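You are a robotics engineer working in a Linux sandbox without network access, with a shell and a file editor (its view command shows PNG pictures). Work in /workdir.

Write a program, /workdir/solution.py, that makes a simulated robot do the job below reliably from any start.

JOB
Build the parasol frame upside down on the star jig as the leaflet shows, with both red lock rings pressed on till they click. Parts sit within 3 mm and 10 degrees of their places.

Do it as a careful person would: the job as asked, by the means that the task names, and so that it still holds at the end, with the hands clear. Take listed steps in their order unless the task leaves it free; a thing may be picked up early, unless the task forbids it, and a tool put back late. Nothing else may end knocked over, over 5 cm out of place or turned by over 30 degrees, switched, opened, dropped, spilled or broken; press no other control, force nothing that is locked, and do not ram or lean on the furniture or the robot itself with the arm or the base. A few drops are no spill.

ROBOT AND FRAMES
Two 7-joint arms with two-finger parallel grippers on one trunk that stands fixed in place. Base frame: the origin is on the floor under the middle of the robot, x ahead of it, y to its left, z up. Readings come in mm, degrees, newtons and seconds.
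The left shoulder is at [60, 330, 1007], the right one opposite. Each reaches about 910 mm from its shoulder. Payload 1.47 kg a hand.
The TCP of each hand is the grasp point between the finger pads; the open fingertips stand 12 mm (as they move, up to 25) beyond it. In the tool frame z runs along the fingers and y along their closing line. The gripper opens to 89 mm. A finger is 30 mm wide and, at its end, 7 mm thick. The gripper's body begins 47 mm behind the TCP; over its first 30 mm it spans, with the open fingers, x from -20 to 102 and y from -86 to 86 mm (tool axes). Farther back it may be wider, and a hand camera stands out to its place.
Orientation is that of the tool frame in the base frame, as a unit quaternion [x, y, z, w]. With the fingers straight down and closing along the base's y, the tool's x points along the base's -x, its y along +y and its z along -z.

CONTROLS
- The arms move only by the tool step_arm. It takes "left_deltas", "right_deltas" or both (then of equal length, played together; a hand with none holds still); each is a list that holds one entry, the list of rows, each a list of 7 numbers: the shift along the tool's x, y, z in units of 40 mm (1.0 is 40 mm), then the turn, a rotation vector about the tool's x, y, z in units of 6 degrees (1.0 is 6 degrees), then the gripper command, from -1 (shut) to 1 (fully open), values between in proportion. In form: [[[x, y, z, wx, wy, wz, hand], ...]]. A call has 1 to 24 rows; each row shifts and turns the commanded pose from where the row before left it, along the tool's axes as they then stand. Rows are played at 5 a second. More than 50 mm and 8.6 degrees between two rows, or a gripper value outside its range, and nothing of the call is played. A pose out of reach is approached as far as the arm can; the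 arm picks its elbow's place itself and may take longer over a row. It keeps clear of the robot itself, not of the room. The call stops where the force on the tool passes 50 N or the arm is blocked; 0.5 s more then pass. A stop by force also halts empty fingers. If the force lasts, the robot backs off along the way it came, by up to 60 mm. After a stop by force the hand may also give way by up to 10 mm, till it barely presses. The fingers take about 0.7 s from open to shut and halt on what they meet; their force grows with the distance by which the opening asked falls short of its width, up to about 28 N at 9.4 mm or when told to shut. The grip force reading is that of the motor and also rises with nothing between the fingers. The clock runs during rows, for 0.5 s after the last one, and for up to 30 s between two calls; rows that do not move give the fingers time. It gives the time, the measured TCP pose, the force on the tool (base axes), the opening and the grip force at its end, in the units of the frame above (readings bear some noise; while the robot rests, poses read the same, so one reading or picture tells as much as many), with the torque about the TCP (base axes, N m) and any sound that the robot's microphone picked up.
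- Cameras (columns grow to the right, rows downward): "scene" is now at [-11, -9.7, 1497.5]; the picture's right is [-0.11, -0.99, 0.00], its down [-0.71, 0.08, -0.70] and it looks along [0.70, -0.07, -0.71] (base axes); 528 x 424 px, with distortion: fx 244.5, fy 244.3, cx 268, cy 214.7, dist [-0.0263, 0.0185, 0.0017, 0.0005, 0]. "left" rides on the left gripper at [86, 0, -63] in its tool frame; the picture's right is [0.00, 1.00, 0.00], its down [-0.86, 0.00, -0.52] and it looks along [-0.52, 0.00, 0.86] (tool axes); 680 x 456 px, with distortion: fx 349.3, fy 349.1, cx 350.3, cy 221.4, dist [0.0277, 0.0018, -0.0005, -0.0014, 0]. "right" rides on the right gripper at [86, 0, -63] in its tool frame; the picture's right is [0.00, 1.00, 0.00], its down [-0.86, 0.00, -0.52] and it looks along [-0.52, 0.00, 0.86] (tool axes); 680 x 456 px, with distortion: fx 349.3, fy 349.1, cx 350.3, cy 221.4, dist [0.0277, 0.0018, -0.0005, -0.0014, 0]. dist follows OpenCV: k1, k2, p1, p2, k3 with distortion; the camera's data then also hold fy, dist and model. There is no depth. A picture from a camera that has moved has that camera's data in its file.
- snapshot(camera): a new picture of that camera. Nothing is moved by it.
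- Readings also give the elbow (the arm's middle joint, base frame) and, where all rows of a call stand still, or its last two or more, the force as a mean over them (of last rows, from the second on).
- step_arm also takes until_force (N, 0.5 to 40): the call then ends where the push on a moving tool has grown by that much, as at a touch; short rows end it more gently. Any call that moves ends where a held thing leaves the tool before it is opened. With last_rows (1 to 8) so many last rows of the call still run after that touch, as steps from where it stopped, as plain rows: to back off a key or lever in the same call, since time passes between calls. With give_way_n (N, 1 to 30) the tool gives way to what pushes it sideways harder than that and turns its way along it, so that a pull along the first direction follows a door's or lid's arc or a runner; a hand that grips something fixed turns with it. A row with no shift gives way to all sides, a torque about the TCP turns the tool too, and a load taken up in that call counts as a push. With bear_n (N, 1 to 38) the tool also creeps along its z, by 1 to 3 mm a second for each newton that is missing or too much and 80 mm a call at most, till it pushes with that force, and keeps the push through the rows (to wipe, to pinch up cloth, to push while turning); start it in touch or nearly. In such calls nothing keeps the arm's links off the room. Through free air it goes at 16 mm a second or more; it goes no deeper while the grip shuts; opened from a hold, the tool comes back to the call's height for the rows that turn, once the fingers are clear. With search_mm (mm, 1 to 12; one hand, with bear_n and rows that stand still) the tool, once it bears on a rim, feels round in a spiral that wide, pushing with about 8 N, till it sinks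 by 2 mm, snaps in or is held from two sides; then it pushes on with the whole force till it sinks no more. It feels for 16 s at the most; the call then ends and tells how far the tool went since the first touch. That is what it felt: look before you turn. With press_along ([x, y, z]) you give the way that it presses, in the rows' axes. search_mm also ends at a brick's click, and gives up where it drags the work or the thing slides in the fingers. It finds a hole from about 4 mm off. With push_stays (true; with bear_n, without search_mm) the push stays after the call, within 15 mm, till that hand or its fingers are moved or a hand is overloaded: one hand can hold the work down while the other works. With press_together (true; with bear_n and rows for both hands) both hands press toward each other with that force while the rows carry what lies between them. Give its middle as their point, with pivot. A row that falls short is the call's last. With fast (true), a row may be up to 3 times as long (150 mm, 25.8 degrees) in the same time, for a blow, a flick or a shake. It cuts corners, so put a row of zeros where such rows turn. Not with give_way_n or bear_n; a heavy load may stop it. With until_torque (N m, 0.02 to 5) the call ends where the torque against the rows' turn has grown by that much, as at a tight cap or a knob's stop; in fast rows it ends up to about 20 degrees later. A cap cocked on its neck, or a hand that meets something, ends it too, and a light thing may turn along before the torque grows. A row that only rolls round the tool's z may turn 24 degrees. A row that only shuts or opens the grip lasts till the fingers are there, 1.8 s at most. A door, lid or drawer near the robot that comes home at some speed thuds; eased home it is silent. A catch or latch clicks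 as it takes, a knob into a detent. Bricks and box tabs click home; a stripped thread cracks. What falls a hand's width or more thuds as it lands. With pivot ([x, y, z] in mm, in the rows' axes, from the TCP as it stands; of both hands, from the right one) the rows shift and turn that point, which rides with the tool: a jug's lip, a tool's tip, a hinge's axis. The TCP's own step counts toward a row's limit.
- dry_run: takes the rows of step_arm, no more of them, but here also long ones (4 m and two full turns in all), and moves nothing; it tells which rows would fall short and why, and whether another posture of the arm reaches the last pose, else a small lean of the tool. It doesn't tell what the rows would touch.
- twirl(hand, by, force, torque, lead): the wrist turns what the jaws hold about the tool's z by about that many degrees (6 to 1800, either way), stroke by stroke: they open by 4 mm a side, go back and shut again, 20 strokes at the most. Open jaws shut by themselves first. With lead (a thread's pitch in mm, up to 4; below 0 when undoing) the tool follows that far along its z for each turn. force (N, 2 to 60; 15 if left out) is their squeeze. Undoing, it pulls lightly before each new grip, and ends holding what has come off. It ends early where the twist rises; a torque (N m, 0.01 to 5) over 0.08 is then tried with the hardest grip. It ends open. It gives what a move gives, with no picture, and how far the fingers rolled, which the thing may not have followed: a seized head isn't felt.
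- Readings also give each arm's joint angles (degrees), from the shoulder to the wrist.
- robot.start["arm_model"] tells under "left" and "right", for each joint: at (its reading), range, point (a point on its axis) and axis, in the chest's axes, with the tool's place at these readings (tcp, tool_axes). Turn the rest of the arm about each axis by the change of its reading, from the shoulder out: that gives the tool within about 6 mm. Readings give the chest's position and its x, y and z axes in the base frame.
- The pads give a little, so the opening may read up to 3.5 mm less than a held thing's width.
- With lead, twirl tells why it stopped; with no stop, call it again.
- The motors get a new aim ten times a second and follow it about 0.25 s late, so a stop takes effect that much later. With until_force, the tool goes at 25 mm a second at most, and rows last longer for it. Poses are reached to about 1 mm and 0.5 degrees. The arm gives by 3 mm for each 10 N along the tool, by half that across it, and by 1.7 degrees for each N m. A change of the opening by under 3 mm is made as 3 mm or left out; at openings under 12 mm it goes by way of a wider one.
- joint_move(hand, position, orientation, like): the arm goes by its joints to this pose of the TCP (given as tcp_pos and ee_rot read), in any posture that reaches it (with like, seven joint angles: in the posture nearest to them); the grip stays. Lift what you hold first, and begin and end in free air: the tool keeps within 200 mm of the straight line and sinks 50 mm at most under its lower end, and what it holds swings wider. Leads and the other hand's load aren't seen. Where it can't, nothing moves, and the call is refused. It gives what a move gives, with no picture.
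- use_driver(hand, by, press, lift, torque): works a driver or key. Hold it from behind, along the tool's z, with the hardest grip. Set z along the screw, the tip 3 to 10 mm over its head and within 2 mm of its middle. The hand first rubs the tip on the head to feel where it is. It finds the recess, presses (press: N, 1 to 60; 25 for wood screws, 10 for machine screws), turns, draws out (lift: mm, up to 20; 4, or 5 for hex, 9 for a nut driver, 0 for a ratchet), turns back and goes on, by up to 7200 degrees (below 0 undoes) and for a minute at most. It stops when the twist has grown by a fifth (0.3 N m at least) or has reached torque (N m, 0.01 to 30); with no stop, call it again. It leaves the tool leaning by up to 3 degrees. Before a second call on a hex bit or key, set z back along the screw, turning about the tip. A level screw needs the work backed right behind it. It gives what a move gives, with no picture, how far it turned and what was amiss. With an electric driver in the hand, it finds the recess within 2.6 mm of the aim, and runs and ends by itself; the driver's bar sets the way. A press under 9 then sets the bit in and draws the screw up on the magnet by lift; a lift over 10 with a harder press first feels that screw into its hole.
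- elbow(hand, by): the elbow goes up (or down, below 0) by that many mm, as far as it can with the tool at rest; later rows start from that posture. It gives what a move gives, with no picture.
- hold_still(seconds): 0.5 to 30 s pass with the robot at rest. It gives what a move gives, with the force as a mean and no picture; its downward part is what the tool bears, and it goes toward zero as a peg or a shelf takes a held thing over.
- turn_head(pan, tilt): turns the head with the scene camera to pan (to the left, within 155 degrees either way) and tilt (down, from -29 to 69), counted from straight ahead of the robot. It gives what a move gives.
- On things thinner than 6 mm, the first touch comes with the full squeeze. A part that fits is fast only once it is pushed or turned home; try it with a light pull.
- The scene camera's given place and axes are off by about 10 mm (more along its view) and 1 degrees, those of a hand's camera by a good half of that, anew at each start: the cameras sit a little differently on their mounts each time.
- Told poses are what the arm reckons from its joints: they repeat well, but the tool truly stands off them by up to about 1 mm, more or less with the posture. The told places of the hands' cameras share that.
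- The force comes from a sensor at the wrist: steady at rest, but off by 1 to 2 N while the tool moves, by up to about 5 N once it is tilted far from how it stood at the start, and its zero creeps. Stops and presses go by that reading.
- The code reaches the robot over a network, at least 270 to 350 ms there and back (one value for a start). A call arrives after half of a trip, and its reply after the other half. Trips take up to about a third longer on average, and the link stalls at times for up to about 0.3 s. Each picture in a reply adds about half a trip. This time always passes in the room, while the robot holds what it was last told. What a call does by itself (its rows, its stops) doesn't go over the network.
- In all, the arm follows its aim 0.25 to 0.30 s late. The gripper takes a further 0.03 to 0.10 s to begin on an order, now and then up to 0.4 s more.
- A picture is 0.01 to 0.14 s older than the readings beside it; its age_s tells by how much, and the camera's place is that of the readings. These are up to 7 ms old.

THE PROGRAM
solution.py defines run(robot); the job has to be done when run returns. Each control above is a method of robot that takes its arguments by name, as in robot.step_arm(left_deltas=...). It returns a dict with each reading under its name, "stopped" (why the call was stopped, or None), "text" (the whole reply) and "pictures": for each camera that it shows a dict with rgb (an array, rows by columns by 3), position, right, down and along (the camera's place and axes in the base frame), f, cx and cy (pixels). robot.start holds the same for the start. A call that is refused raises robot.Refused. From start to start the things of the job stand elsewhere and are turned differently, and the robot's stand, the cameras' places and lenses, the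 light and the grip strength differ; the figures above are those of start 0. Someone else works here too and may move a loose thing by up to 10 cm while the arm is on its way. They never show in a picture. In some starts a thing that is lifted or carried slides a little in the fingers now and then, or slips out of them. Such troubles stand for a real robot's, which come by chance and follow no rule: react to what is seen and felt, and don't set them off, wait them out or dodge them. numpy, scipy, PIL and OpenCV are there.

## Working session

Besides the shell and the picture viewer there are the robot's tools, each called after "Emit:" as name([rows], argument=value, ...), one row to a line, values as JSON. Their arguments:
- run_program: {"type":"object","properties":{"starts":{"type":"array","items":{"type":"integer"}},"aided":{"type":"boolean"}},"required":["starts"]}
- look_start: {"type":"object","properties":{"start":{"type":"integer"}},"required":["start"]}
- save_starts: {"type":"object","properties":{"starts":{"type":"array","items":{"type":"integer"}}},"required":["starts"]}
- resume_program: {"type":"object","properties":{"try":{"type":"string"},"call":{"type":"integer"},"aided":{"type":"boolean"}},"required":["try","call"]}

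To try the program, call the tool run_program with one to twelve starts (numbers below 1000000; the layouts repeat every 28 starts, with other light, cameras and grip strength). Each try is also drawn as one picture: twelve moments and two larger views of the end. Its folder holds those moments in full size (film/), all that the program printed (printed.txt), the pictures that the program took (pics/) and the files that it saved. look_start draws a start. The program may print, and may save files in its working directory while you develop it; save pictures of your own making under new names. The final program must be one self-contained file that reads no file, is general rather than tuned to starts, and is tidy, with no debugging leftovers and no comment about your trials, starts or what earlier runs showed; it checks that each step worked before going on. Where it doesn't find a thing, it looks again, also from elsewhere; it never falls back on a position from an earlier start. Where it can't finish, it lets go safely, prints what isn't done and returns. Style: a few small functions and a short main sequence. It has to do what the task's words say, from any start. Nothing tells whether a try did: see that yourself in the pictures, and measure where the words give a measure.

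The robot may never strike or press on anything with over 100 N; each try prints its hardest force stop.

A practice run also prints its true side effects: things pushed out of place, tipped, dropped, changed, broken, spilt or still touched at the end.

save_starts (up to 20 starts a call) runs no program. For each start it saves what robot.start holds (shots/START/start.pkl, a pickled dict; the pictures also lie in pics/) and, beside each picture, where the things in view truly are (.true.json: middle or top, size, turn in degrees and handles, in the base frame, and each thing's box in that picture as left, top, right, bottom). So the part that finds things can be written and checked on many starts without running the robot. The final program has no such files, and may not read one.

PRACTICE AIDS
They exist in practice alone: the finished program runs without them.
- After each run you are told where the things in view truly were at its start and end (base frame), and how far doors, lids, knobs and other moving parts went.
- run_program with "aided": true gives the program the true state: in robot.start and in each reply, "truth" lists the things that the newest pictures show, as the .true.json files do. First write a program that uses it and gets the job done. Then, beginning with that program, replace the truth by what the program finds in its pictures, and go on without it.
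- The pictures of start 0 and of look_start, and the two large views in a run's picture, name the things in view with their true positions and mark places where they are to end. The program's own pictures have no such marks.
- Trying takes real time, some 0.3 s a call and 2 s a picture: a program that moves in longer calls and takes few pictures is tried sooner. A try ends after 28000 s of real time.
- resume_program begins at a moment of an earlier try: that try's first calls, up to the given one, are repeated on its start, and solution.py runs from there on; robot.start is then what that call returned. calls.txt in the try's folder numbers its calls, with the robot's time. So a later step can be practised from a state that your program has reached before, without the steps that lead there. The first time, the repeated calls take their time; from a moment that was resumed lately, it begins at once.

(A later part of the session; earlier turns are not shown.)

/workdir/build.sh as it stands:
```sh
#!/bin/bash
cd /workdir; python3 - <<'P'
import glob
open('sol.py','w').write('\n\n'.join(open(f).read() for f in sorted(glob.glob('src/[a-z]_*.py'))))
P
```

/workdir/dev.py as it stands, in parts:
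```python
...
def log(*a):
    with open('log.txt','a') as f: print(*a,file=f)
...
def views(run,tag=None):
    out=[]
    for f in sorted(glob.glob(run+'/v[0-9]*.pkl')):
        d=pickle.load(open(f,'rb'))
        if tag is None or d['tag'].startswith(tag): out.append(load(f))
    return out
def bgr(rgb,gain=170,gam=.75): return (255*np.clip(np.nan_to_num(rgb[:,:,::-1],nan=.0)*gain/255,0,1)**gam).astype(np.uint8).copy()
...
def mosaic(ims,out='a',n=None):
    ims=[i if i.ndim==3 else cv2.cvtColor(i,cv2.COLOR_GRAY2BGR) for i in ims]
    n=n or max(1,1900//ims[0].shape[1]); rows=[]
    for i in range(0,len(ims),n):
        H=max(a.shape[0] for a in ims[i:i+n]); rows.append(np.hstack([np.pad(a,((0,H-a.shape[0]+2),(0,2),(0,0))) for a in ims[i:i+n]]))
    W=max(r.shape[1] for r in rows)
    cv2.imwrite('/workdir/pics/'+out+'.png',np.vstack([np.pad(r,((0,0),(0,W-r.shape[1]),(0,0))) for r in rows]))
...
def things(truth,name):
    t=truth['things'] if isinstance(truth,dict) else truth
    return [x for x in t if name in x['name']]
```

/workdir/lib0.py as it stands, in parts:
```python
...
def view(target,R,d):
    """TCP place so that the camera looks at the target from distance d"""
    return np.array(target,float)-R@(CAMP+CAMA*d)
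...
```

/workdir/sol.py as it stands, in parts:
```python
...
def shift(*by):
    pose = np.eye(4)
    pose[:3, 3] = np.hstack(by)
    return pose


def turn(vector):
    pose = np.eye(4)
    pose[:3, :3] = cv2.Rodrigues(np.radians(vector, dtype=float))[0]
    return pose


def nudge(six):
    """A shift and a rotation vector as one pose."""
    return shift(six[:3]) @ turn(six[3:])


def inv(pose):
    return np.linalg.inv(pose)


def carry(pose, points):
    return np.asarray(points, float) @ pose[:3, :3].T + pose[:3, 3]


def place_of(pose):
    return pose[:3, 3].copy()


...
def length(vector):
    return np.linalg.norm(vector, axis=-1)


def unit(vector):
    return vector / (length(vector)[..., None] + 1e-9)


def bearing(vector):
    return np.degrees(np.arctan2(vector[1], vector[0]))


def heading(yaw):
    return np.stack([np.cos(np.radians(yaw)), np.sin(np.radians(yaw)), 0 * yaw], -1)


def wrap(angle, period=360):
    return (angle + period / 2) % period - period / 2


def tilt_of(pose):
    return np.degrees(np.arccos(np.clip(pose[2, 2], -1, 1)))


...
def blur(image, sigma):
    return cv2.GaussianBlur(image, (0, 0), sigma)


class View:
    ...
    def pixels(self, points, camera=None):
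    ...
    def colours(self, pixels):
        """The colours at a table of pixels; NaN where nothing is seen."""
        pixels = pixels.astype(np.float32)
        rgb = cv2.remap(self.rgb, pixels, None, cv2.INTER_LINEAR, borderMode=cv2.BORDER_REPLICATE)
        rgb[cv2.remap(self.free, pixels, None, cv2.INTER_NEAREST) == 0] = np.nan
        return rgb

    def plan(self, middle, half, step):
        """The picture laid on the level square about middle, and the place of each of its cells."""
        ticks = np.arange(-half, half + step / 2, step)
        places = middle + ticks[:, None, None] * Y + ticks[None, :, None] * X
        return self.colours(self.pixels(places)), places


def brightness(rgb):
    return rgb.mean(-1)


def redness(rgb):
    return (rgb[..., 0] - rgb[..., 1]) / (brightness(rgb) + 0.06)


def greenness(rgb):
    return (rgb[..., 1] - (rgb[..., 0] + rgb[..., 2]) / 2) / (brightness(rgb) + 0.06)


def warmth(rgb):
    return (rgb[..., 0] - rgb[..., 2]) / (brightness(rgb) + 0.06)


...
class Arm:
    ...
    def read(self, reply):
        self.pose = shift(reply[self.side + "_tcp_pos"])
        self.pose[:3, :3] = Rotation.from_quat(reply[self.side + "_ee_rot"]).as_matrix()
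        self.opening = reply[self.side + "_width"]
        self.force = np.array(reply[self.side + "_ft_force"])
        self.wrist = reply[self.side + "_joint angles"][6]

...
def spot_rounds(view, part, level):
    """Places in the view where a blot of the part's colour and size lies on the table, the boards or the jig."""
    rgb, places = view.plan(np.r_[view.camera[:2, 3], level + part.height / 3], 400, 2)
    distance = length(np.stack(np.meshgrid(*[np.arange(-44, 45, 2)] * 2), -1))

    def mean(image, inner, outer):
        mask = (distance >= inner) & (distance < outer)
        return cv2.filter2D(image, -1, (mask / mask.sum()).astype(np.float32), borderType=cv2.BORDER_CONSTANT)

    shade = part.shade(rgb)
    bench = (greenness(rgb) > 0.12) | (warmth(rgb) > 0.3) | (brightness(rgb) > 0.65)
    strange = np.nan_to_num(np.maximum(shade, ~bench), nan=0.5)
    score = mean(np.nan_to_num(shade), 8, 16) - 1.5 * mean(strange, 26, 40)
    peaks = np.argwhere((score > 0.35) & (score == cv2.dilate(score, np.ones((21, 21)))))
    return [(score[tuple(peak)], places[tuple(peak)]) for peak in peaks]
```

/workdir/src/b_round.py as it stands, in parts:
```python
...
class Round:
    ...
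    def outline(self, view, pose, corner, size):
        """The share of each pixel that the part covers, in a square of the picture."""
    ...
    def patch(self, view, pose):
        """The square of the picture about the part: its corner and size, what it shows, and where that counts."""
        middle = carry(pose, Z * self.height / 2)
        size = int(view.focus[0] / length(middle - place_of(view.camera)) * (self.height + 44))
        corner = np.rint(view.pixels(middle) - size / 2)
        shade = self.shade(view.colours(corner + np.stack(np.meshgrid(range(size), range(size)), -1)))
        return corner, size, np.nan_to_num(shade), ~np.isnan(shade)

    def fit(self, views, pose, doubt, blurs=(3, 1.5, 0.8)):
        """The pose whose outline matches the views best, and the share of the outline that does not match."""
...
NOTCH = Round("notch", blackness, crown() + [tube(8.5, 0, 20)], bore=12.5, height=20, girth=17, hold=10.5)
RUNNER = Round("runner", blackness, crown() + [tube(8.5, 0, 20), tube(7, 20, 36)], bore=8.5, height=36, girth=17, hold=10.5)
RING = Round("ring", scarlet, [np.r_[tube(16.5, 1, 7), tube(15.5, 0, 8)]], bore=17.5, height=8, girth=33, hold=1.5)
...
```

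View /workdir/runs/011_start6/film.png

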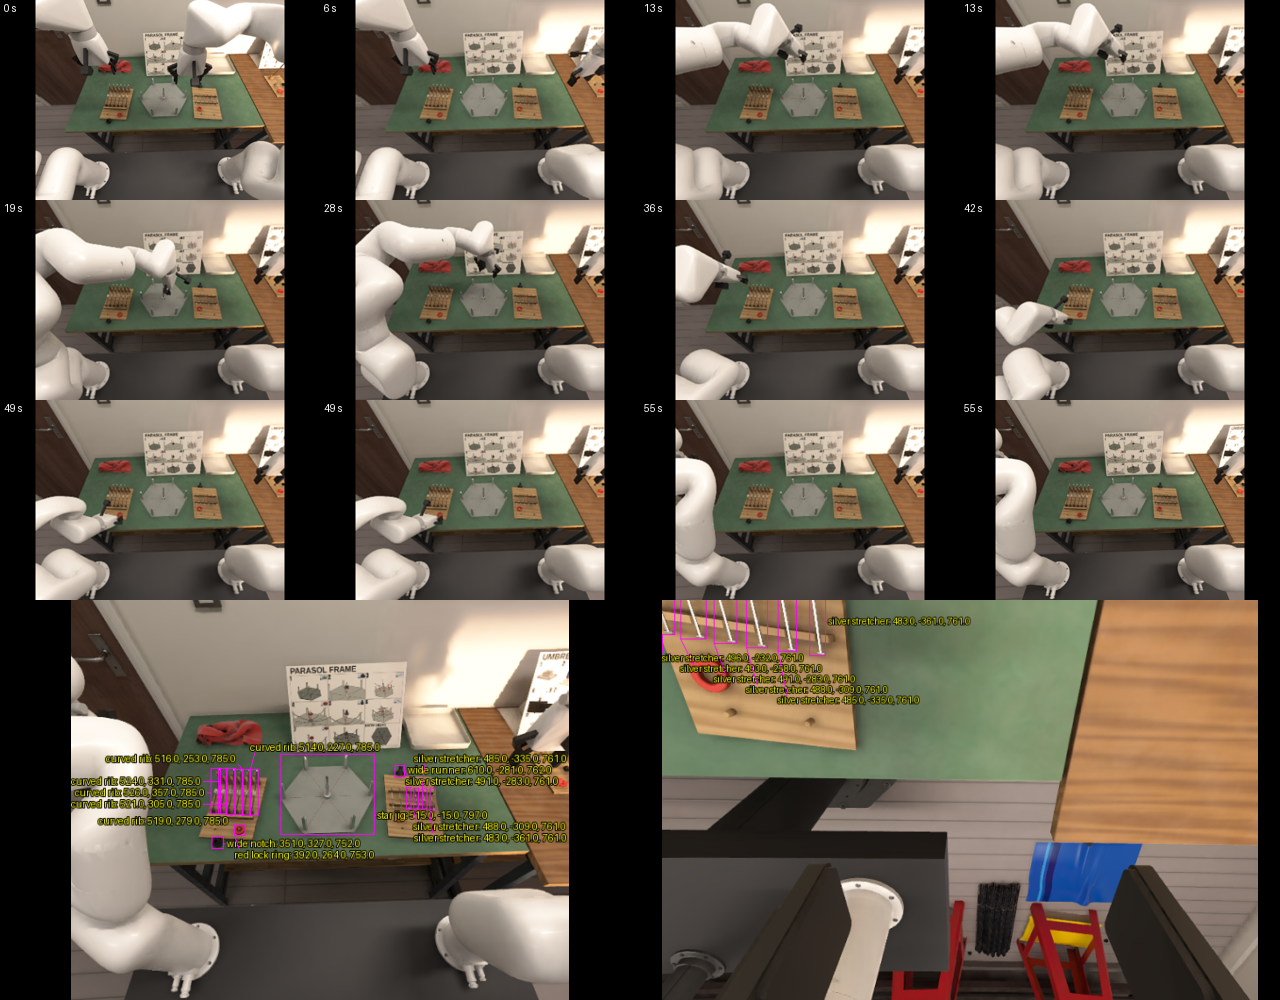

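```bash
cd /workdir && cat >> src/b_round.py <<'EOF'


def pose_round(views, part, place):
    """The pose of a part that lies near the place, level or not, and the share of its outline that does not match."""
    middle, loose = shift(Z * part.height / 2), [8, 8, 8, 30, 30, 0]
    tilts = [0 * Z] + list(30 * heading(np.arange(0.0, 360, 90)))
    pose, _ = min((part.fit(views, shift(place) @ turn(tilt) @ inv(middle), loose, (5, 2.5)) for tilt in tilts),
                  key=lambda fit: fit[1])
    if part is RING:
        return part.fit(views, pose, loose, (1.5, 0.8))
    return min((part.fit(views, pose @ turn(Z * yaw), loose[:5] + [20], (1.5, 0.8)) for yaw in (-20, 0, 20)),
               key=lambda fit: fit[1])
EOF
./build.sh; cat >> dev.py <<'EOF'
def overlay(v,part,T,text='',W=150,shade=False):
    corner,size,shown,valid=part.patch(v,T); sc=W/size
    g=(np.stack(np.meshgrid(range(W),range(W)),-1)+.5)/sc-.5+corner
    im=bgr(cv2.remap(v.rgb,g.astype(np.float32),None,cv2.INTER_CUBIC),gam=.55)
    if shade: im=cv2.cvtColor(cv2.resize((shown*200+~valid*90).astype(np.uint8),(W,W),interpolation=cv2.INTER_CUBIC),cv2.COLOR_GRAY2BGR)
    o=cv2.resize(part.outline(v,T,corner,size),(W*2,W*2),interpolation=cv2.INTER_LINEAR)>.5
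    for c in cv2.findContours(o.astype(np.uint8),cv2.RETR_LIST,cv2.CHAIN_APPROX_NONE)[0]: cv2.polylines(im,[c*4],True,(0,255,255) if not shade else (0,0,255),1,cv2.LINE_AA,3)
    cv2.putText(im,text,(2,11),0,.38,(255,255,255),1); return im
PARTS={'notch':NOTCH,'runner':RUNNER,'ring':RING}
EOF
cat > /tmp/t.py <<'EOF'
import sys; sys.path.insert(0,'/workdir')
from dev import *
ims=[]
for r in sorted(glob.glob('runs/011_*'))+['runs/010_start27','runs/010_start23']:
    vs=views(r,'near')
    for a,b in zip(vs,vs[1:]):
        if not(a.d['tag'][4]=='0' and b.d['tag'][4]=='1'): continue
        nm=a.d['tag'].split()[-1]; part=PARTS[nm]
        c=place_of(b.told)+180*b.told[:3,2]
        if nm!=sys.argv[1] and (sys.argv[1]=='ring' or nm=='ring'): continue
        t=time.time(); T,e=pose_round([a,b],part,c); t=time.time()-t
        m=carry(T,Z*part.height/2); tr=things(a.d['truth']+b.d['truth'],nm); tr=[x for x in tr if length(x['centre']-m)<30]
        s=f"{r[14:]} {nm} e={e:.3f} tilt {tilt_of(T):.1f} z {m[2]:.1f} t={t:.1f}"
        if tr: x=tr[0]; s+=f" | d {m-x['centre']} tilt {x['tilt']} dyaw {wrap(bearing(T[:,0])-x['yaw'],60):.1f}"
        print(s); ims+=[overlay(a,part,T,r[14:]),overlay(b,part,T),overlay(b,part,T,shade=True)]
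mosaic(ims,n=12)
EOF
python3 /tmp/t.py notch
```

```text
10 notch e=0.064 tilt 35.2 z 752.1 t=0.4 | d [-0.49  1.43 -2.89] tilt 29 dyaw 3.0
10 runner e=0.309 tilt 2.4 z 758.3 t=0.5 | d [0.01 1.48 0.29] tilt 0 dyaw -7.3
13 runner e=0.147 tilt 1.4 z 769.4 t=0.5 | d [-0.05 -1.37  2.43] tilt 0 dyaw 0.2
15 runner e=0.204 tilt 13.1 z 760.3 t=0.5 | d [-2.32 -1.48  2.29] tilt 0 dyaw 0.2
16 notch e=0.171 tilt 3.3 z 760.8 t=0.4 | d [0.17 0.39 1.76] tilt 0 dyaw 0.4
16 runner e=0.116 tilt 29.7 z 764.0 t=0.5 | d [-1.06 -0.27  2.02] tilt 34 dyaw -0.7
18 notch e=0.180 tilt 4.4 z 760.4 t=0.4 | d [-0.12  0.01  1.44] tilt 0 dyaw -0.2
18 runner e=0.246 tilt 3.9 z 768.6 t=0.5 | d [-0.72 -0.36  1.64] tilt 0 dyaw 0.5
19 notch e=0.080 tilt 33.6 z 756.1 t=0.4 | d [-2.09  0.49  0.06] tilt 38 dyaw 6.0
19 runner e=0.205 tilt 4.8 z 768.3 t=0.5 | d [-0.45 -1.27  1.32] tilt 0 dyaw -1.3
2 notch e=0.091 tilt 43.8 z 751.0 t=0.4 | d [-2.01 -2.86 -1.05] tilt 17 dyaw -4.8
2 runner e=0.366 tilt 2.4 z 758.0 t=0.5 | d [-0.84  0.84 -0.04] tilt 0 dyaw 2.3
24 notch e=0.166 tilt 2.7 z 761.9 t=0.4 | d [ 0.3  -0.34  2.92] tilt 0 dyaw -0.0
24 runner e=0.174 tilt 25.3 z 764.3 t=0.5 | d [-2.14  0.17  2.32] tilt 30 dyaw -4.4
8 runner e=0.150 tilt 29.0 z 765.3 t=0.5 | d [ 0.28 -2.07  2.28] tilt 36 dyaw -7.6
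27 notch e=0.102 tilt 26.9 z 752.2 t=0.4 | d [-3.21  1.48  2.2 ] tilt 0 dyaw -1.3
27 runner e=0.157 tilt 3.9 z 756.8 t=0.5 | d [-2.09  1.02 -1.19] tilt 0 dyaw -5.7
23 notch e=0.131 tilt 35.0 z 755.2 t=0.4 | d [-2.48 -1.05 -0.78] tilt 35 dyaw -7.8
23 runner e=0.429 tilt 7.8 z 760.7 t=0.5 | d [-1.88 -0.99  2.66] tilt 0 dyaw -5.9
```

View /workdir/pics/a.png

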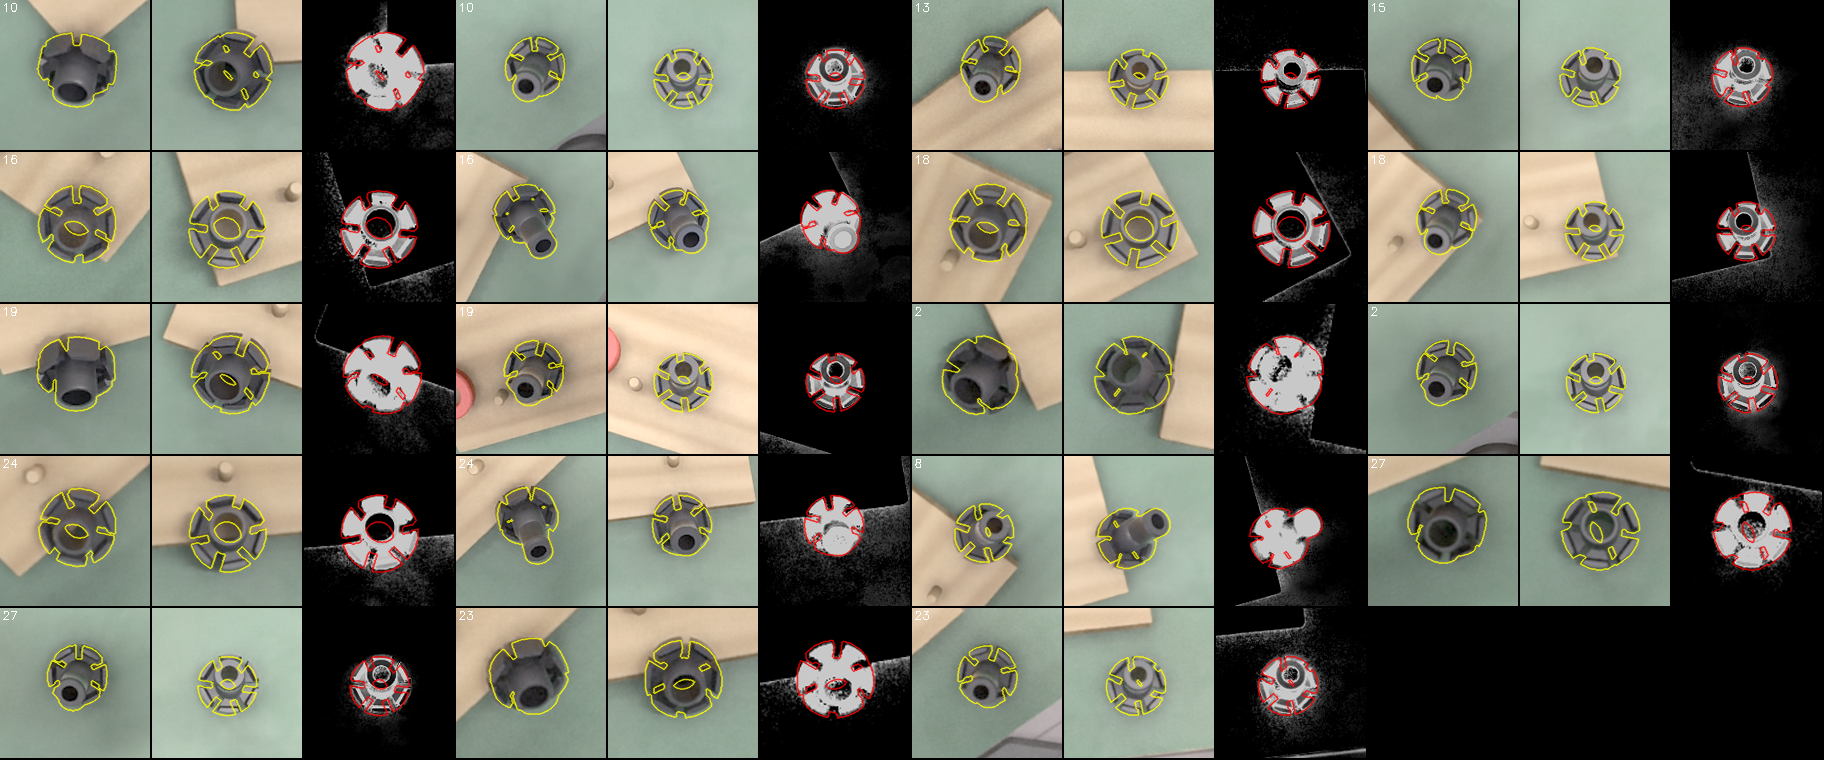

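```bash
cd /workdir && cat > src/b_round.py <<'EOF'
# ---------------------------------------------------------------- seeing hubs and rings

SIDE, TOP, BORE, GAP = (255, 0, 0), (0, 255, 0), (0, 0, 255), (0, 0, 0)


def circle(radius, height):
    return heading(np.arange(0.0, 360, 18)) * radius + Z * height


def prism(base, height, look=TOP):
    """An upright convex body: its corners, the corners of its top, and how that top looks."""
    return np.r_[base, base + Z * height], base + Z * height, look


def crown():
    """The six teeth of a hub, each a floor and a wall, with a slot along x."""
    rim = 16.5 * heading(np.linspace(-23, 23, 4))
    floor, wall = np.r_[rim, [(8, 2.4, 0), (8, -2.4, 0)]], np.r_[rim, [(13.5, 5, 0), (13.5, -5, 0)]]
    return [prism(carry(turn(Z * yaw), base), *rest)
            for base, *rest in ((floor, 4, SIDE), (wall, 9)) for yaw in range(30, 360, 60)]


def blackness(rgb):
    """How much like a hub each pixel is: without colour, and darker than the plate."""
    colour = np.maximum(greenness(rgb) / 0.2, warmth(rgb) / 0.42)
    edge = np.r_[rgb[0], rgb[-1], rgb[:, 0], rgb[:, -1]]
    grey = (greenness(edge) < 0.08) & (warmth(edge) < 0.2) & (brightness(edge) > 0.5)
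    level = np.median(brightness(edge[grey])) if grey.sum() > 0.4 * np.isfinite(edge[:, 0]).sum() else 1.3
    return np.clip(np.minimum(1.65 - 2 * colour, 1.7 - 2 * brightness(rgb) / level), 0, 1)


def scarlet(rgb):
    return np.clip((redness(rgb) - 0.38) / 0.4, 0, 1)


class Round:
    """A hub or a ring: prisms about a bore. Its frame lies in the middle of its underside."""

    def __init__(self, name, shade, prisms, bore, height, girth, hold):
        self.name, self.shade, self.height, self.girth, self.hold = name, shade, height, girth, hold
        polygons = [polygon for body, top, _ in prisms for polygon in (body, top)] + [circle(bore / 2, z) for z in (0, height)]
        self.points, self.breaks = np.concatenate(polygons), np.cumsum([len(p) for p in polygons])[:-1]
        self.middles = np.array([body.mean(0) for body, _, _ in prisms])
        self.looks = [look for _, _, look in prisms]
        self.middle = shift(Z * height / 2)

    def draw(self, view, pose, corner, size):
        """The share of each pixel, in a square of the picture, that sides, tops and the bore's wall cover."""
        spots = (view.pixels(carry(pose, self.points)) - corner) * 3 + 1
        *hulls, foot, mouth = (cv2.convexHull(p) for p in np.split(spots.astype(np.float32), self.breaks))
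        canvas = np.zeros((3 * size, 3 * size, 3), np.uint8)

        def fill(polygon, look):
            cv2.fillConvexPoly(canvas, np.rint(polygon * 8).astype(np.int32), look, shift=3)

        eye = unit(carry(inv(pose), place_of(view.camera)) * [1, 1, 0])
        for i in np.argsort(self.middles @ (eye + Z / 100) + [100 * (look is TOP) for look in self.looks]):
            fill(hulls[2 * i], SIDE)
            fill(hulls[2 * i + 1], self.looks[i])
        fill(mouth, BORE)
        area, hole = cv2.intersectConvexConvex(foot, mouth)
        if area > 1:
            fill(hole, GAP)
        return cv2.resize(canvas, (size, size), interpolation=cv2.INTER_AREA).astype(np.float32) / 255

    def patch(self, view, pose):
        """The square of the picture about the part: corner, size, the part's cover and shading, and where they count."""
        middle = place_of(pose @ self.middle)
        size = int(view.focus[0] / length(middle - place_of(view.camera)) * (self.height / 2 + 48))
        corner = np.rint(view.pixels(middle) - size / 2)
        rgb = view.colours(corner + np.stack(np.meshgrid(range(size), range(size)), -1))
        cover = np.nan_to_num(self.shade(rgb)).astype(np.float32)
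        light, inner = np.log(np.nan_to_num(brightness(rgb)) + 0.05), cv2.erode(cover, np.ones((3, 3))) + 1e-6
        light -= np.average(light, weights=inner)
        light *= 0.4 / (np.sqrt(np.average(light ** 2, weights=inner)) + 0.05)
        return corner, size, np.dstack([cover, inner * light]), np.isfinite(rgb[..., :1])

    def fit(self, views, pose, doubt, blurs):
        """The pose in which the part looks most like the views, and how much of it does not match."""
        patches, doubt = [self.patch(view, pose) for view in views], np.array(doubt, float)
        usual = np.array([[1, -0.1], [1, 0.4], [0.8, -0.4]])

        def moved(six):
            return pose @ self.middle @ nudge(six) @ inv(self.middle)

        def drawn(six):
            return [self.draw(view, moved(six), corner, size) * valid for view, (corner, size, _, valid) in zip(views, patches)]

        def errors(faces, sigma):
            return np.concatenate([blur(f @ tone - p[2], sigma).ravel() for f, tone, p in zip(faces, tones, patches)])

        six, free, tones = np.zeros(6), doubt > 0, [usual] * len(views)
        for sigma in np.repeat(blurs, 3):
            faces = drawn(six)
            if sigma < 2:
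                tables = [(f.reshape(-1, 3), p[2].reshape(-1, 2)) for f, p in zip(faces, patches)]
                tones = [np.linalg.solve(f.T @ f + 50 * np.eye(3), f.T @ shown + 50 * usual) for f, shown in tables]
            steps = np.diag([0.3, 0.3, 0.6, 2, 2, 2])[free] * sigma
            slopes = np.array([(errors(drawn(six + s), sigma) - errors(drawn(six - s), sigma)) / (2 * s.sum()) for s in steps])
            prior = np.diag(2 / doubt[free] ** 2)
            six[free] -= np.linalg.solve(slopes @ slopes.T + prior, slopes @ errors(faces, sigma) + prior @ six[free])
        faces = drawn(six)
        return moved(six), (errors(faces, 1) ** 2).sum() / (sum(f.sum() for f in faces) + 1)


NOTCH = Round("notch", blackness, crown() + [prism(circle(8.5, 4), 16)], bore=12.5, height=20, girth=17, hold=10.5)
RUNNER = Round("runner", blackness, crown() + [prism(circle(8.5, 4), 16), prism(circle(7.2, 20), 16)],
               bore=8.5, height=36, girth=17, hold=10.5)
RING = Round("ring", scarlet, [(np.r_[circle(15.5, 0), circle(16.5, 1), circle(16.5, 7)], circle(15.8, 8), TOP)],
             bore=17.5, height=8, girth=33, hold=1.5)


def spot_rounds(view, part, level):
    """Places in the view where a blot of the part's colour and size lies on the table, the boards or the jig."""
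    rgb, places = view.plan(np.r_[view.camera[:2, 3], level + part.height / 3], 400, 2)
    distance = length(np.stack(np.meshgrid(*[np.arange(-44, 45, 2)] * 2), -1))

    def mean(image, inner, outer):
        mask = (distance >= inner) & (distance < outer)
        return cv2.filter2D(image, -1, (mask / mask.sum()).astype(np.float32), borderType=cv2.BORDER_CONSTANT)

    shade = part.shade(rgb)
    bench = (greenness(rgb) > 0.12) | (warmth(rgb) > 0.3) | (brightness(rgb) > 0.65)
    strange = np.nan_to_num(np.maximum(shade, ~bench), nan=0.5)
    score = mean(np.nan_to_num(shade), 8, 16) - 1.5 * mean(strange, 26, 40)
    peaks = np.argwhere((score > 0.35) & (score == cv2.dilate(score, np.ones((21, 21)))))
    return [(score[tuple(peak)], places[tuple(peak)]) for peak in peaks]


def pose_round(views, part, place):
    """The pose of a part that lies near the place, level or not, and how much of it does not match."""
    loose = [8, 8, 8, 30, 30, 0]
    tilts = [0 * Z] + list(30 * heading(np.arange(0.0, 360, 90)))
    rough = sorted((part.fit(views, shift(place) @ turn(tilt) @ inv(part.middle), loose, (5, 2.5)) for tilt in tilts),
                   key=lambda fit: fit[1])
    yaws = [0] if part is RING else [-20, 0, 20]
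    return min((part.fit(views, pose @ turn(Z * yaw), loose[:5] + [20], (1.5, 0.8)) for pose, _ in rough[:2] for yaw in yaws),
               key=lambda fit: fit[1])
EOF
./build.sh; python3 - <<'EOF'
s=open('/workdir/dev.py').read()
s=s[:s.index('def overlay')]+'''def overlay(v,part,T,text='',W=150,shade=False):
    corner,size,shown,valid=part.patch(v,T); sc=W/size
    g=(np.stack(np.meshgrid(range(W),range(W)),-1)+.5)/sc-.5+corner
    im=bgr(cv2.remap(v.rgb,g.astype(np.float32),None,cv2.INTER_CUBIC),gam=.55)
    if shade: im=cv2.cvtColor(cv2.resize((shown[...,0]*130+shown[...,1]*130+~valid[...,0]*60).clip(0,255).astype(np.uint8),(W,W),interpolation=cv2.INTER_CUBIC),cv2.COLOR_GRAY2BGR)
    f=cv2.resize(part.draw(v,T,corner,size),(W*2,W*2),interpolation=cv2.INTER_LINEAR)
    if shade<2:
      for o,col in ((f[...,1]>.5,(255,255,0)),(f.sum(2)>.5,(0,255,255))):
        for c in cv2.findContours(o.astype(np.uint8),cv2.RETR_LIST,cv2.CHAIN_APPROX_NONE)[0]: cv2.polylines(im,[c*4],True,col,1,cv2.LINE_AA,3)
    cv2.putText(im,text,(2,11),0,.38,(255,255,255),1); return im
PARTS={'notch':NOTCH,'runner':RUNNER,'ring':RING}
'''
open('/workdir/dev.py','w').write(s)
EOF
cp /tmp/t.py t_round.py; sed -i 's/shade=True/shade=2/' t_round.py; python3 t_round.py notch
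```

```text
10 notch e=0.114 tilt 34.1 z 752.2 t=1.2 | d [-0.27  1.35 -2.76] tilt 29 dyaw 2.9
10 runner e=0.161 tilt 3.6 z 761.6 t=1.6 | d [0.97 0.31 3.64] tilt 0 dyaw 2.5
13 runner e=0.103 tilt 0.9 z 769.4 t=1.5 | d [-0.19 -1.33  2.4 ] tilt 0 dyaw -0.2
15 runner e=0.185 tilt 1.8 z 761.6 t=1.7 | d [-0.03  0.08  3.62] tilt 0 dyaw 1.3
16 notch e=0.110 tilt 2.0 z 760.5 t=1.3 | d [0.24 0.26 1.48] tilt 0 dyaw 0.2
16 runner e=0.150 tilt 30.0 z 763.6 t=1.5 | d [-0.87 -0.18  1.57] tilt 34 dyaw -0.5
18 notch e=0.113 tilt 2.3 z 760.3 t=1.3 | d [ 0.03 -0.05  1.34] tilt 0 dyaw -0.2
18 runner e=0.176 tilt 2.4 z 769.9 t=1.7 | d [-0.26 -0.17  2.91] tilt 0 dyaw -0.5
19 notch e=0.113 tilt 32.9 z 756.1 t=1.3 | d [-1.99  0.33  0.05] tilt 38 dyaw 7.1
19 runner e=0.098 tilt 2.8 z 769.7 t=1.5 | d [ 0.51 -1.3   2.65] tilt 0 dyaw -0.7
2 notch e=0.130 tilt 47.5 z 751.7 t=1.2 | d [-2.19 -2.9  -0.3 ] tilt 17 dyaw -6.2
2 runner e=0.215 tilt 3.4 z 762.1 t=1.6 | d [ 0.43 -0.47  4.13] tilt 0 dyaw 1.8
24 notch e=0.134 tilt 1.3 z 761.3 t=1.3 | d [ 0.41 -0.3   2.33] tilt 0 dyaw -0.1
24 runner e=0.180 tilt 25.8 z 763.9 t=1.4 | d [-1.95  0.2   1.87] tilt 30 dyaw -4.0
8 runner e=0.163 tilt 31.2 z 764.0 t=1.6 | d [ 0.43 -1.88  1.05] tilt 36 dyaw -8.7
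27 notch e=0.114 tilt 11.8 z 754.5 t=1.2 | d [-1.25  1.01  4.53] tilt 0 dyaw -0.5
27 runner e=0.093 tilt 2.9 z 761.1 t=1.4 | d [-0.45 -0.3   3.12] tilt 0 dyaw 1.1
23 notch e=0.145 tilt 31.1 z 756.1 t=1.2 | d [-1.83 -1.23  0.1 ] tilt 35 dyaw -7.0
23 runner e=0.280 tilt 2.7 z 762.5 t=1.6 | d [-0.4  -0.62  4.48] tilt 0 dyaw -2.8
```

View /workdir/pics/a.png

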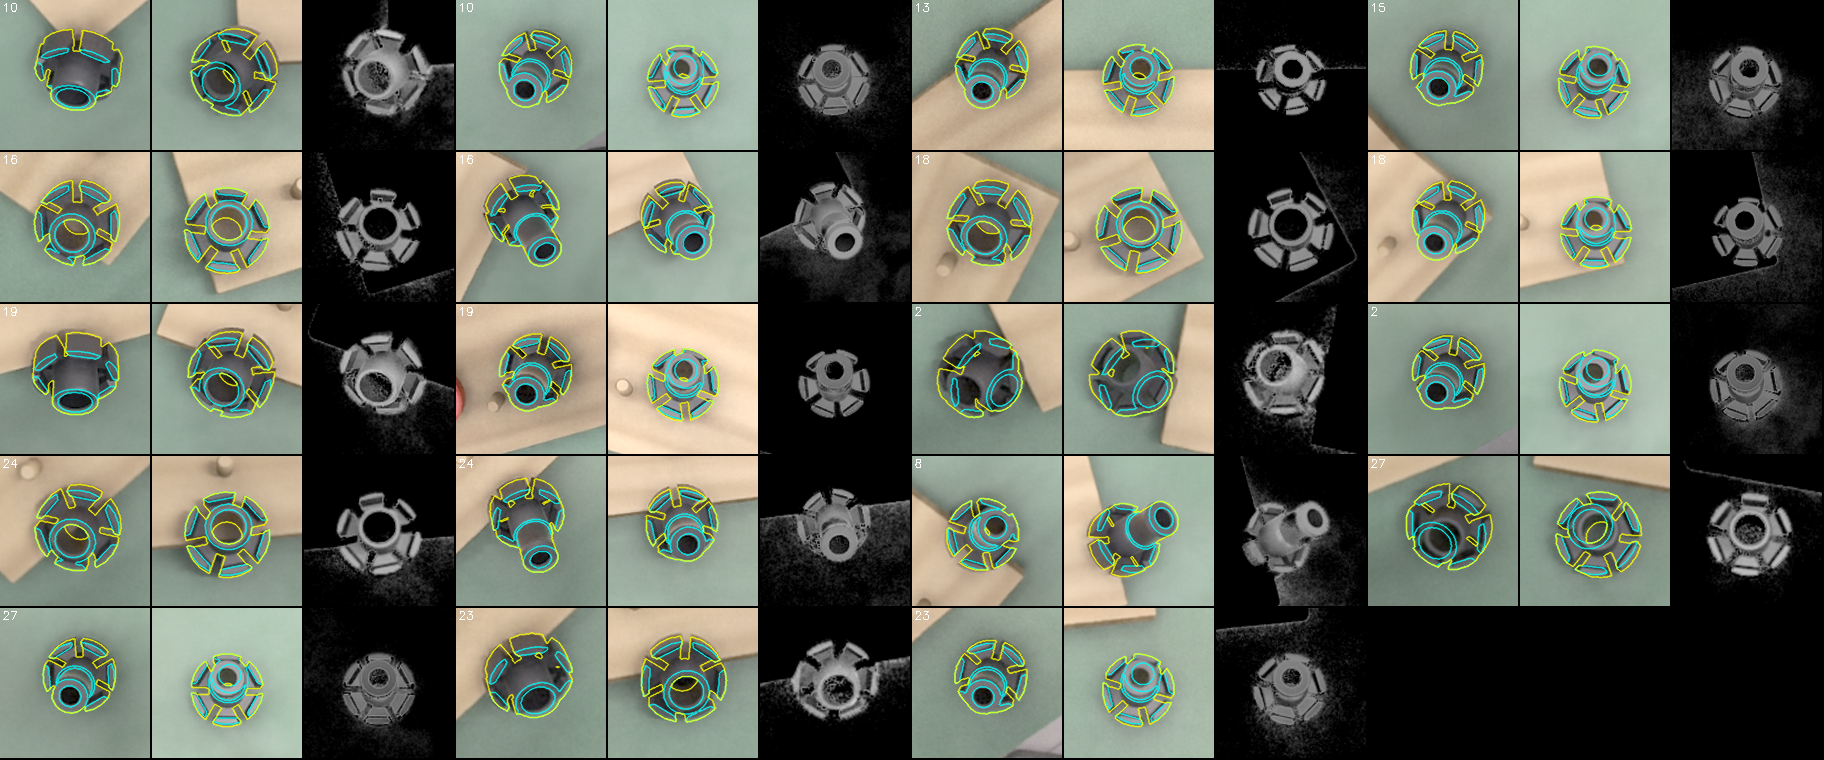

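```bash
cd /workdir && python3 - <<'EOF'
s=open('src/b_round.py').read()
old=s[s.index("    def fit(self, views"):s.index("NOTCH = Round")]
new='''    def mismatch(self, view, pose, patch, sigma):
        """The picture less the drawing, whose faces and rim take the tones that suit best."""
        corner, size, shown, valid = patch
        faces = self.draw(view, pose, corner, size)
        cover = blur(faces.sum(2), 1.5)
        faces = blur(np.dstack([faces, 4 * cover * (1 - cover)]) * valid, sigma).reshape(-1, 4)
        shown = blur(shown, sigma).reshape(-1, 2)
        tones = np.linalg.solve(faces.T @ faces + TONE_HOLD ** 2, faces.T @ shown + TONE_HOLD ** 2 @ TONES)
        return np.r_[faces @ tones - shown, TONE_HOLD @ (tones - TONES)].ravel()

    def fit(self, views, pose, doubt, blurs):
        """The pose in which the part looks most like the views, and how much of it does not match."""
        patches, doubt = [self.patch(view, pose) for view in views], np.array(doubt, float)

        def moved(six):
            return pose @ self.middle @ nudge(six) @ inv(self.middle)

        def errors(six, sigma):
            return np.concatenate([self.mismatch(view, moved(six), patch, sigma) for view, patch in zip(views, patches)])

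        six, free = np.zeros(6), doubt > 0
        for sigma in np.repeat(blurs, 3):
            steps = np.diag([0.3, 0.3, 0.6, 2, 2, 2])[free] * sigma
            slopes = np.array([(errors(six + s, sigma) - errors(six - s, sigma)) / (2 * s.sum()) for s in steps])
            prior = np.diag(2 / doubt[free] ** 2)
            six[free] -= 1.3 * np.linalg.solve(slopes @ slopes.T + prior, slopes @ errors(six, sigma) + prior @ six[free])
        return moved(six), (errors(six, 1) ** 2).sum() / (sum((patch[2] ** 2).sum() for patch in patches) + 1)


'''
s=s.replace(old,new)
s=s.replace('''(0, 0, 0)

''','''(0, 0, 0)
TONES = np.float32([[1, -0.1], [1, 0.4], [0.4, -0.2], [0, 0]])      # usual cover and shading of side, top, bore and rim
TONE_HOLD = np.diag(np.float32([12, 7, 4, 3]))

''',1)
old=s[s.index("    loose = [8, 8, 8"):]
new='''    loose = [8, 8, 8, 30, 30, 0]
    tilts = [0 * Z] + list(30 * heading(np.arange(0.0, 360, 90)))
    rough = sorted((part.fit(views, shift(place) @ turn(tilt) @ inv(part.middle), loose, [3, 2]) for tilt in tilts),
                   key=lambda fit: fit[1])
    yaws = [0] if part is RING else [-20, 0, 20]
    return min((part.fit(views, pose @ turn(Z * yaw), loose[:5] + [20], [1.5, 0.8]) for pose, _ in rough[:2] for yaw in yaws),
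               key=lambda fit: fit[1])
'''
s=s.replace(old,new)
open('src/b_round.py','w').write(s)
EOF
./build.sh; python3 t_round.py notch; cp pics/a.png pics/b.png; python3 t_round.py ring
```

```text
10 notch e=0.111 tilt 31.4 z 752.0 t=1.6 | d [-0.09  1.18 -3.01] tilt 29 dyaw 1.7
10 runner e=0.137 tilt 3.0 z 760.1 t=2.5 | d [0.8  0.7  2.15] tilt 0 dyaw 1.6
13 runner e=0.129 tilt 0.9 z 769.9 t=2.4 | d [-0.25 -1.35  2.87] tilt 0 dyaw -0.4
15 runner e=0.161 tilt 1.5 z 760.6 t=2.4 | d [-0.18  0.19  2.65] tilt 0 dyaw 0.9
16 notch e=0.126 tilt 1.7 z 761.3 t=1.8 | d [0.15 0.26 2.28] tilt 0 dyaw -0.0
16 runner e=0.135 tilt 29.6 z 763.1 t=2.2 | d [-0.87 -0.12  1.14] tilt 34 dyaw -0.4
18 notch e=0.294 tilt 45.7 z 757.8 t=1.8 | d [-3.26 -1.29 -1.22] tilt 0 dyaw -4.5
18 runner e=0.198 tilt 2.1 z 769.9 t=2.5 | d [-0.28 -0.07  2.88] tilt 0 dyaw -0.7
19 notch e=0.118 tilt 32.3 z 756.2 t=1.8 | d [-1.92  0.23  0.24] tilt 38 dyaw 7.1
19 runner e=0.136 tilt 2.9 z 770.4 t=2.1 | d [ 0.51 -1.35  3.38] tilt 0 dyaw -0.5
2 notch e=0.136 tilt 45.5 z 750.8 t=1.5 | d [-2.4  -2.46 -1.18] tilt 17 dyaw -6.7
2 runner e=0.199 tilt 2.8 z 761.1 t=2.0 | d [ 0.28 -0.18  3.06] tilt 0 dyaw 1.4
24 notch e=0.150 tilt 1.1 z 761.6 t=1.6 | d [ 0.34 -0.27  2.63] tilt 0 dyaw -0.1
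24 runner e=0.172 tilt 25.3 z 763.3 t=1.7 | d [-1.96  0.25  1.3 ] tilt 30 dyaw -4.3
8 runner e=0.165 tilt 31.2 z 763.7 t=2.0 | d [ 0.48 -1.8   0.71] tilt 36 dyaw -8.6
27 notch e=0.142 tilt 31.7 z 752.3 t=1.5 | d [1.53 0.54 2.25] tilt 0 dyaw 0.4
27 runner e=0.101 tilt 2.6 z 760.5 t=2.0 | d [-0.57 -0.14  2.51] tilt 0 dyaw 0.9
23 notch e=0.163 tilt 39.0 z 756.6 t=1.6 | d [-2.98 -1.26  0.58] tilt 35 dyaw -8.7
23 runner e=0.224 tilt 2.3 z 761.6 t=2.3 | d [-0.48 -0.55  3.56] tilt 0 dyaw -2.6
10 ring e=0.274 tilt 13.5 z 754.4 t=0.7 | d [ 0.29 -0.13  1.38] tilt 0 dyaw -19.7
10 ring e=0.032 tilt 0.2 z 754.7 t=0.9 | d [1.06 2.2  1.65] tilt 0 dyaw -29.0
13 ring e=0.153 tilt 1.0 z 753.8 t=0.8 | d [ 0.16 -0.37  0.8 ] tilt 0 dyaw -22.6
15 ring e=0.023 tilt 2.3 z 754.3 t=0.8 | d [0.36 0.91 1.25] tilt 0 dyaw 27.7
15 ring e=0.024 tilt 0.3 z 753.8 t=0.9 | d [-0.19  0.29  0.8 ] tilt 0 dyaw 18.2
16 ring e=0.034 tilt 19.1 z 749.7 t=0.8 | d [-0.56 -0.31  0.68] tilt 20 dyaw 7.5
16 ring e=0.025 tilt 26.0 z 751.5 t=0.8 | d [-0.1   0.61  0.54] tilt 28 dyaw -7.5
18 ring e=0.227 tilt 6.5 z 754.4 t=0.8 | d [ 0.1  -1.17  1.42] tilt 0 dyaw 19.3
18 ring e=0.028 tilt 21.4 z 749.9 t=0.8 | d [-0.24 -0.36 -0.1 ] tilt 24 dyaw 1.9
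19 ring e=0.271 tilt 2.2 z 753.6 t=0.8 | d [-0.55  0.65  0.61] tilt 0 dyaw -4.7
19 ring e=0.022 tilt 1.7 z 754.3 t=0.7
2 ring e=0.022 tilt 3.0 z 753.7 t=0.7 | d [-0.09  0.62  0.72] tilt 0 dyaw -28.9
2 ring e=0.028 tilt 0.6 z 745.3 t=0.8 | d [0.1  0.61 1.26] tilt 0 dyaw 14.0
24 ring e=0.033 tilt 23.2 z 750.5 t=0.8 | d [-0.16 -0.37  0.52] tilt 25 dyaw -15.5
24 ring e=0.024 tilt 1.5 z 753.1 t=0.7
6 ring e=0.030 tilt 2.5 z 754.4 t=0.8 | d [-0.7  -0.44  1.42] tilt 0 dyaw -21.9
8 ring e=0.020 tilt 0.4 z 754.4 t=0.8
27 ring e=0.031 tilt 21.6 z 749.6 t=0.7 | d [-1.46  0.2  -0.44] tilt 24 dyaw -25.4
23 ring e=0.292 tilt 14.1 z 754.5 t=0.7 | d [-0.55 -0.78  1.47] tilt 0 dyaw 1.1
```

```bash
cd /workdir && cat > /tmp/t.py <<'EOF'
import sys; sys.path.insert(0,'/workdir')
from dev import *
ims=[]
for r,nm in (('runs/011_start18','notch'),('runs/010_start27','notch'),('runs/011_start13','runner')):
    part=PARTS[nm]; vs=[v for v in views(r,'near') if nm in v.d['tag']]
    x=things(vs[0].d['truth'],nm)[0]; T=shift(x['centre'])@turn(Z*x['yaw'])@inv(part.middle)
    T,e=part.fit(vs,T,[3,3,0,0,0,5],[1.5,.8]); print(e)
    for v in vs:
        c=place_of(T@part.middle); corner,size,*_=part.patch(v,T)
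        g=(np.stack(np.meshgrid(range(310),range(310)),-1)+.5)/(310/size)-.5+corner
        rgb=cv2.remap(v.rgb,g.astype(np.float32),None,cv2.INTER_CUBIC)
        ims+=[bgr(rgb,gain=400,gam=.8),overlay(v,part,T,W=310),overlay(v,part,T,W=310,shade=2)]
mosaic(ims,n=6)
EOF
python3 /tmp/t.py
```

```text
0.14641696
0.13155368
0.15056972
```

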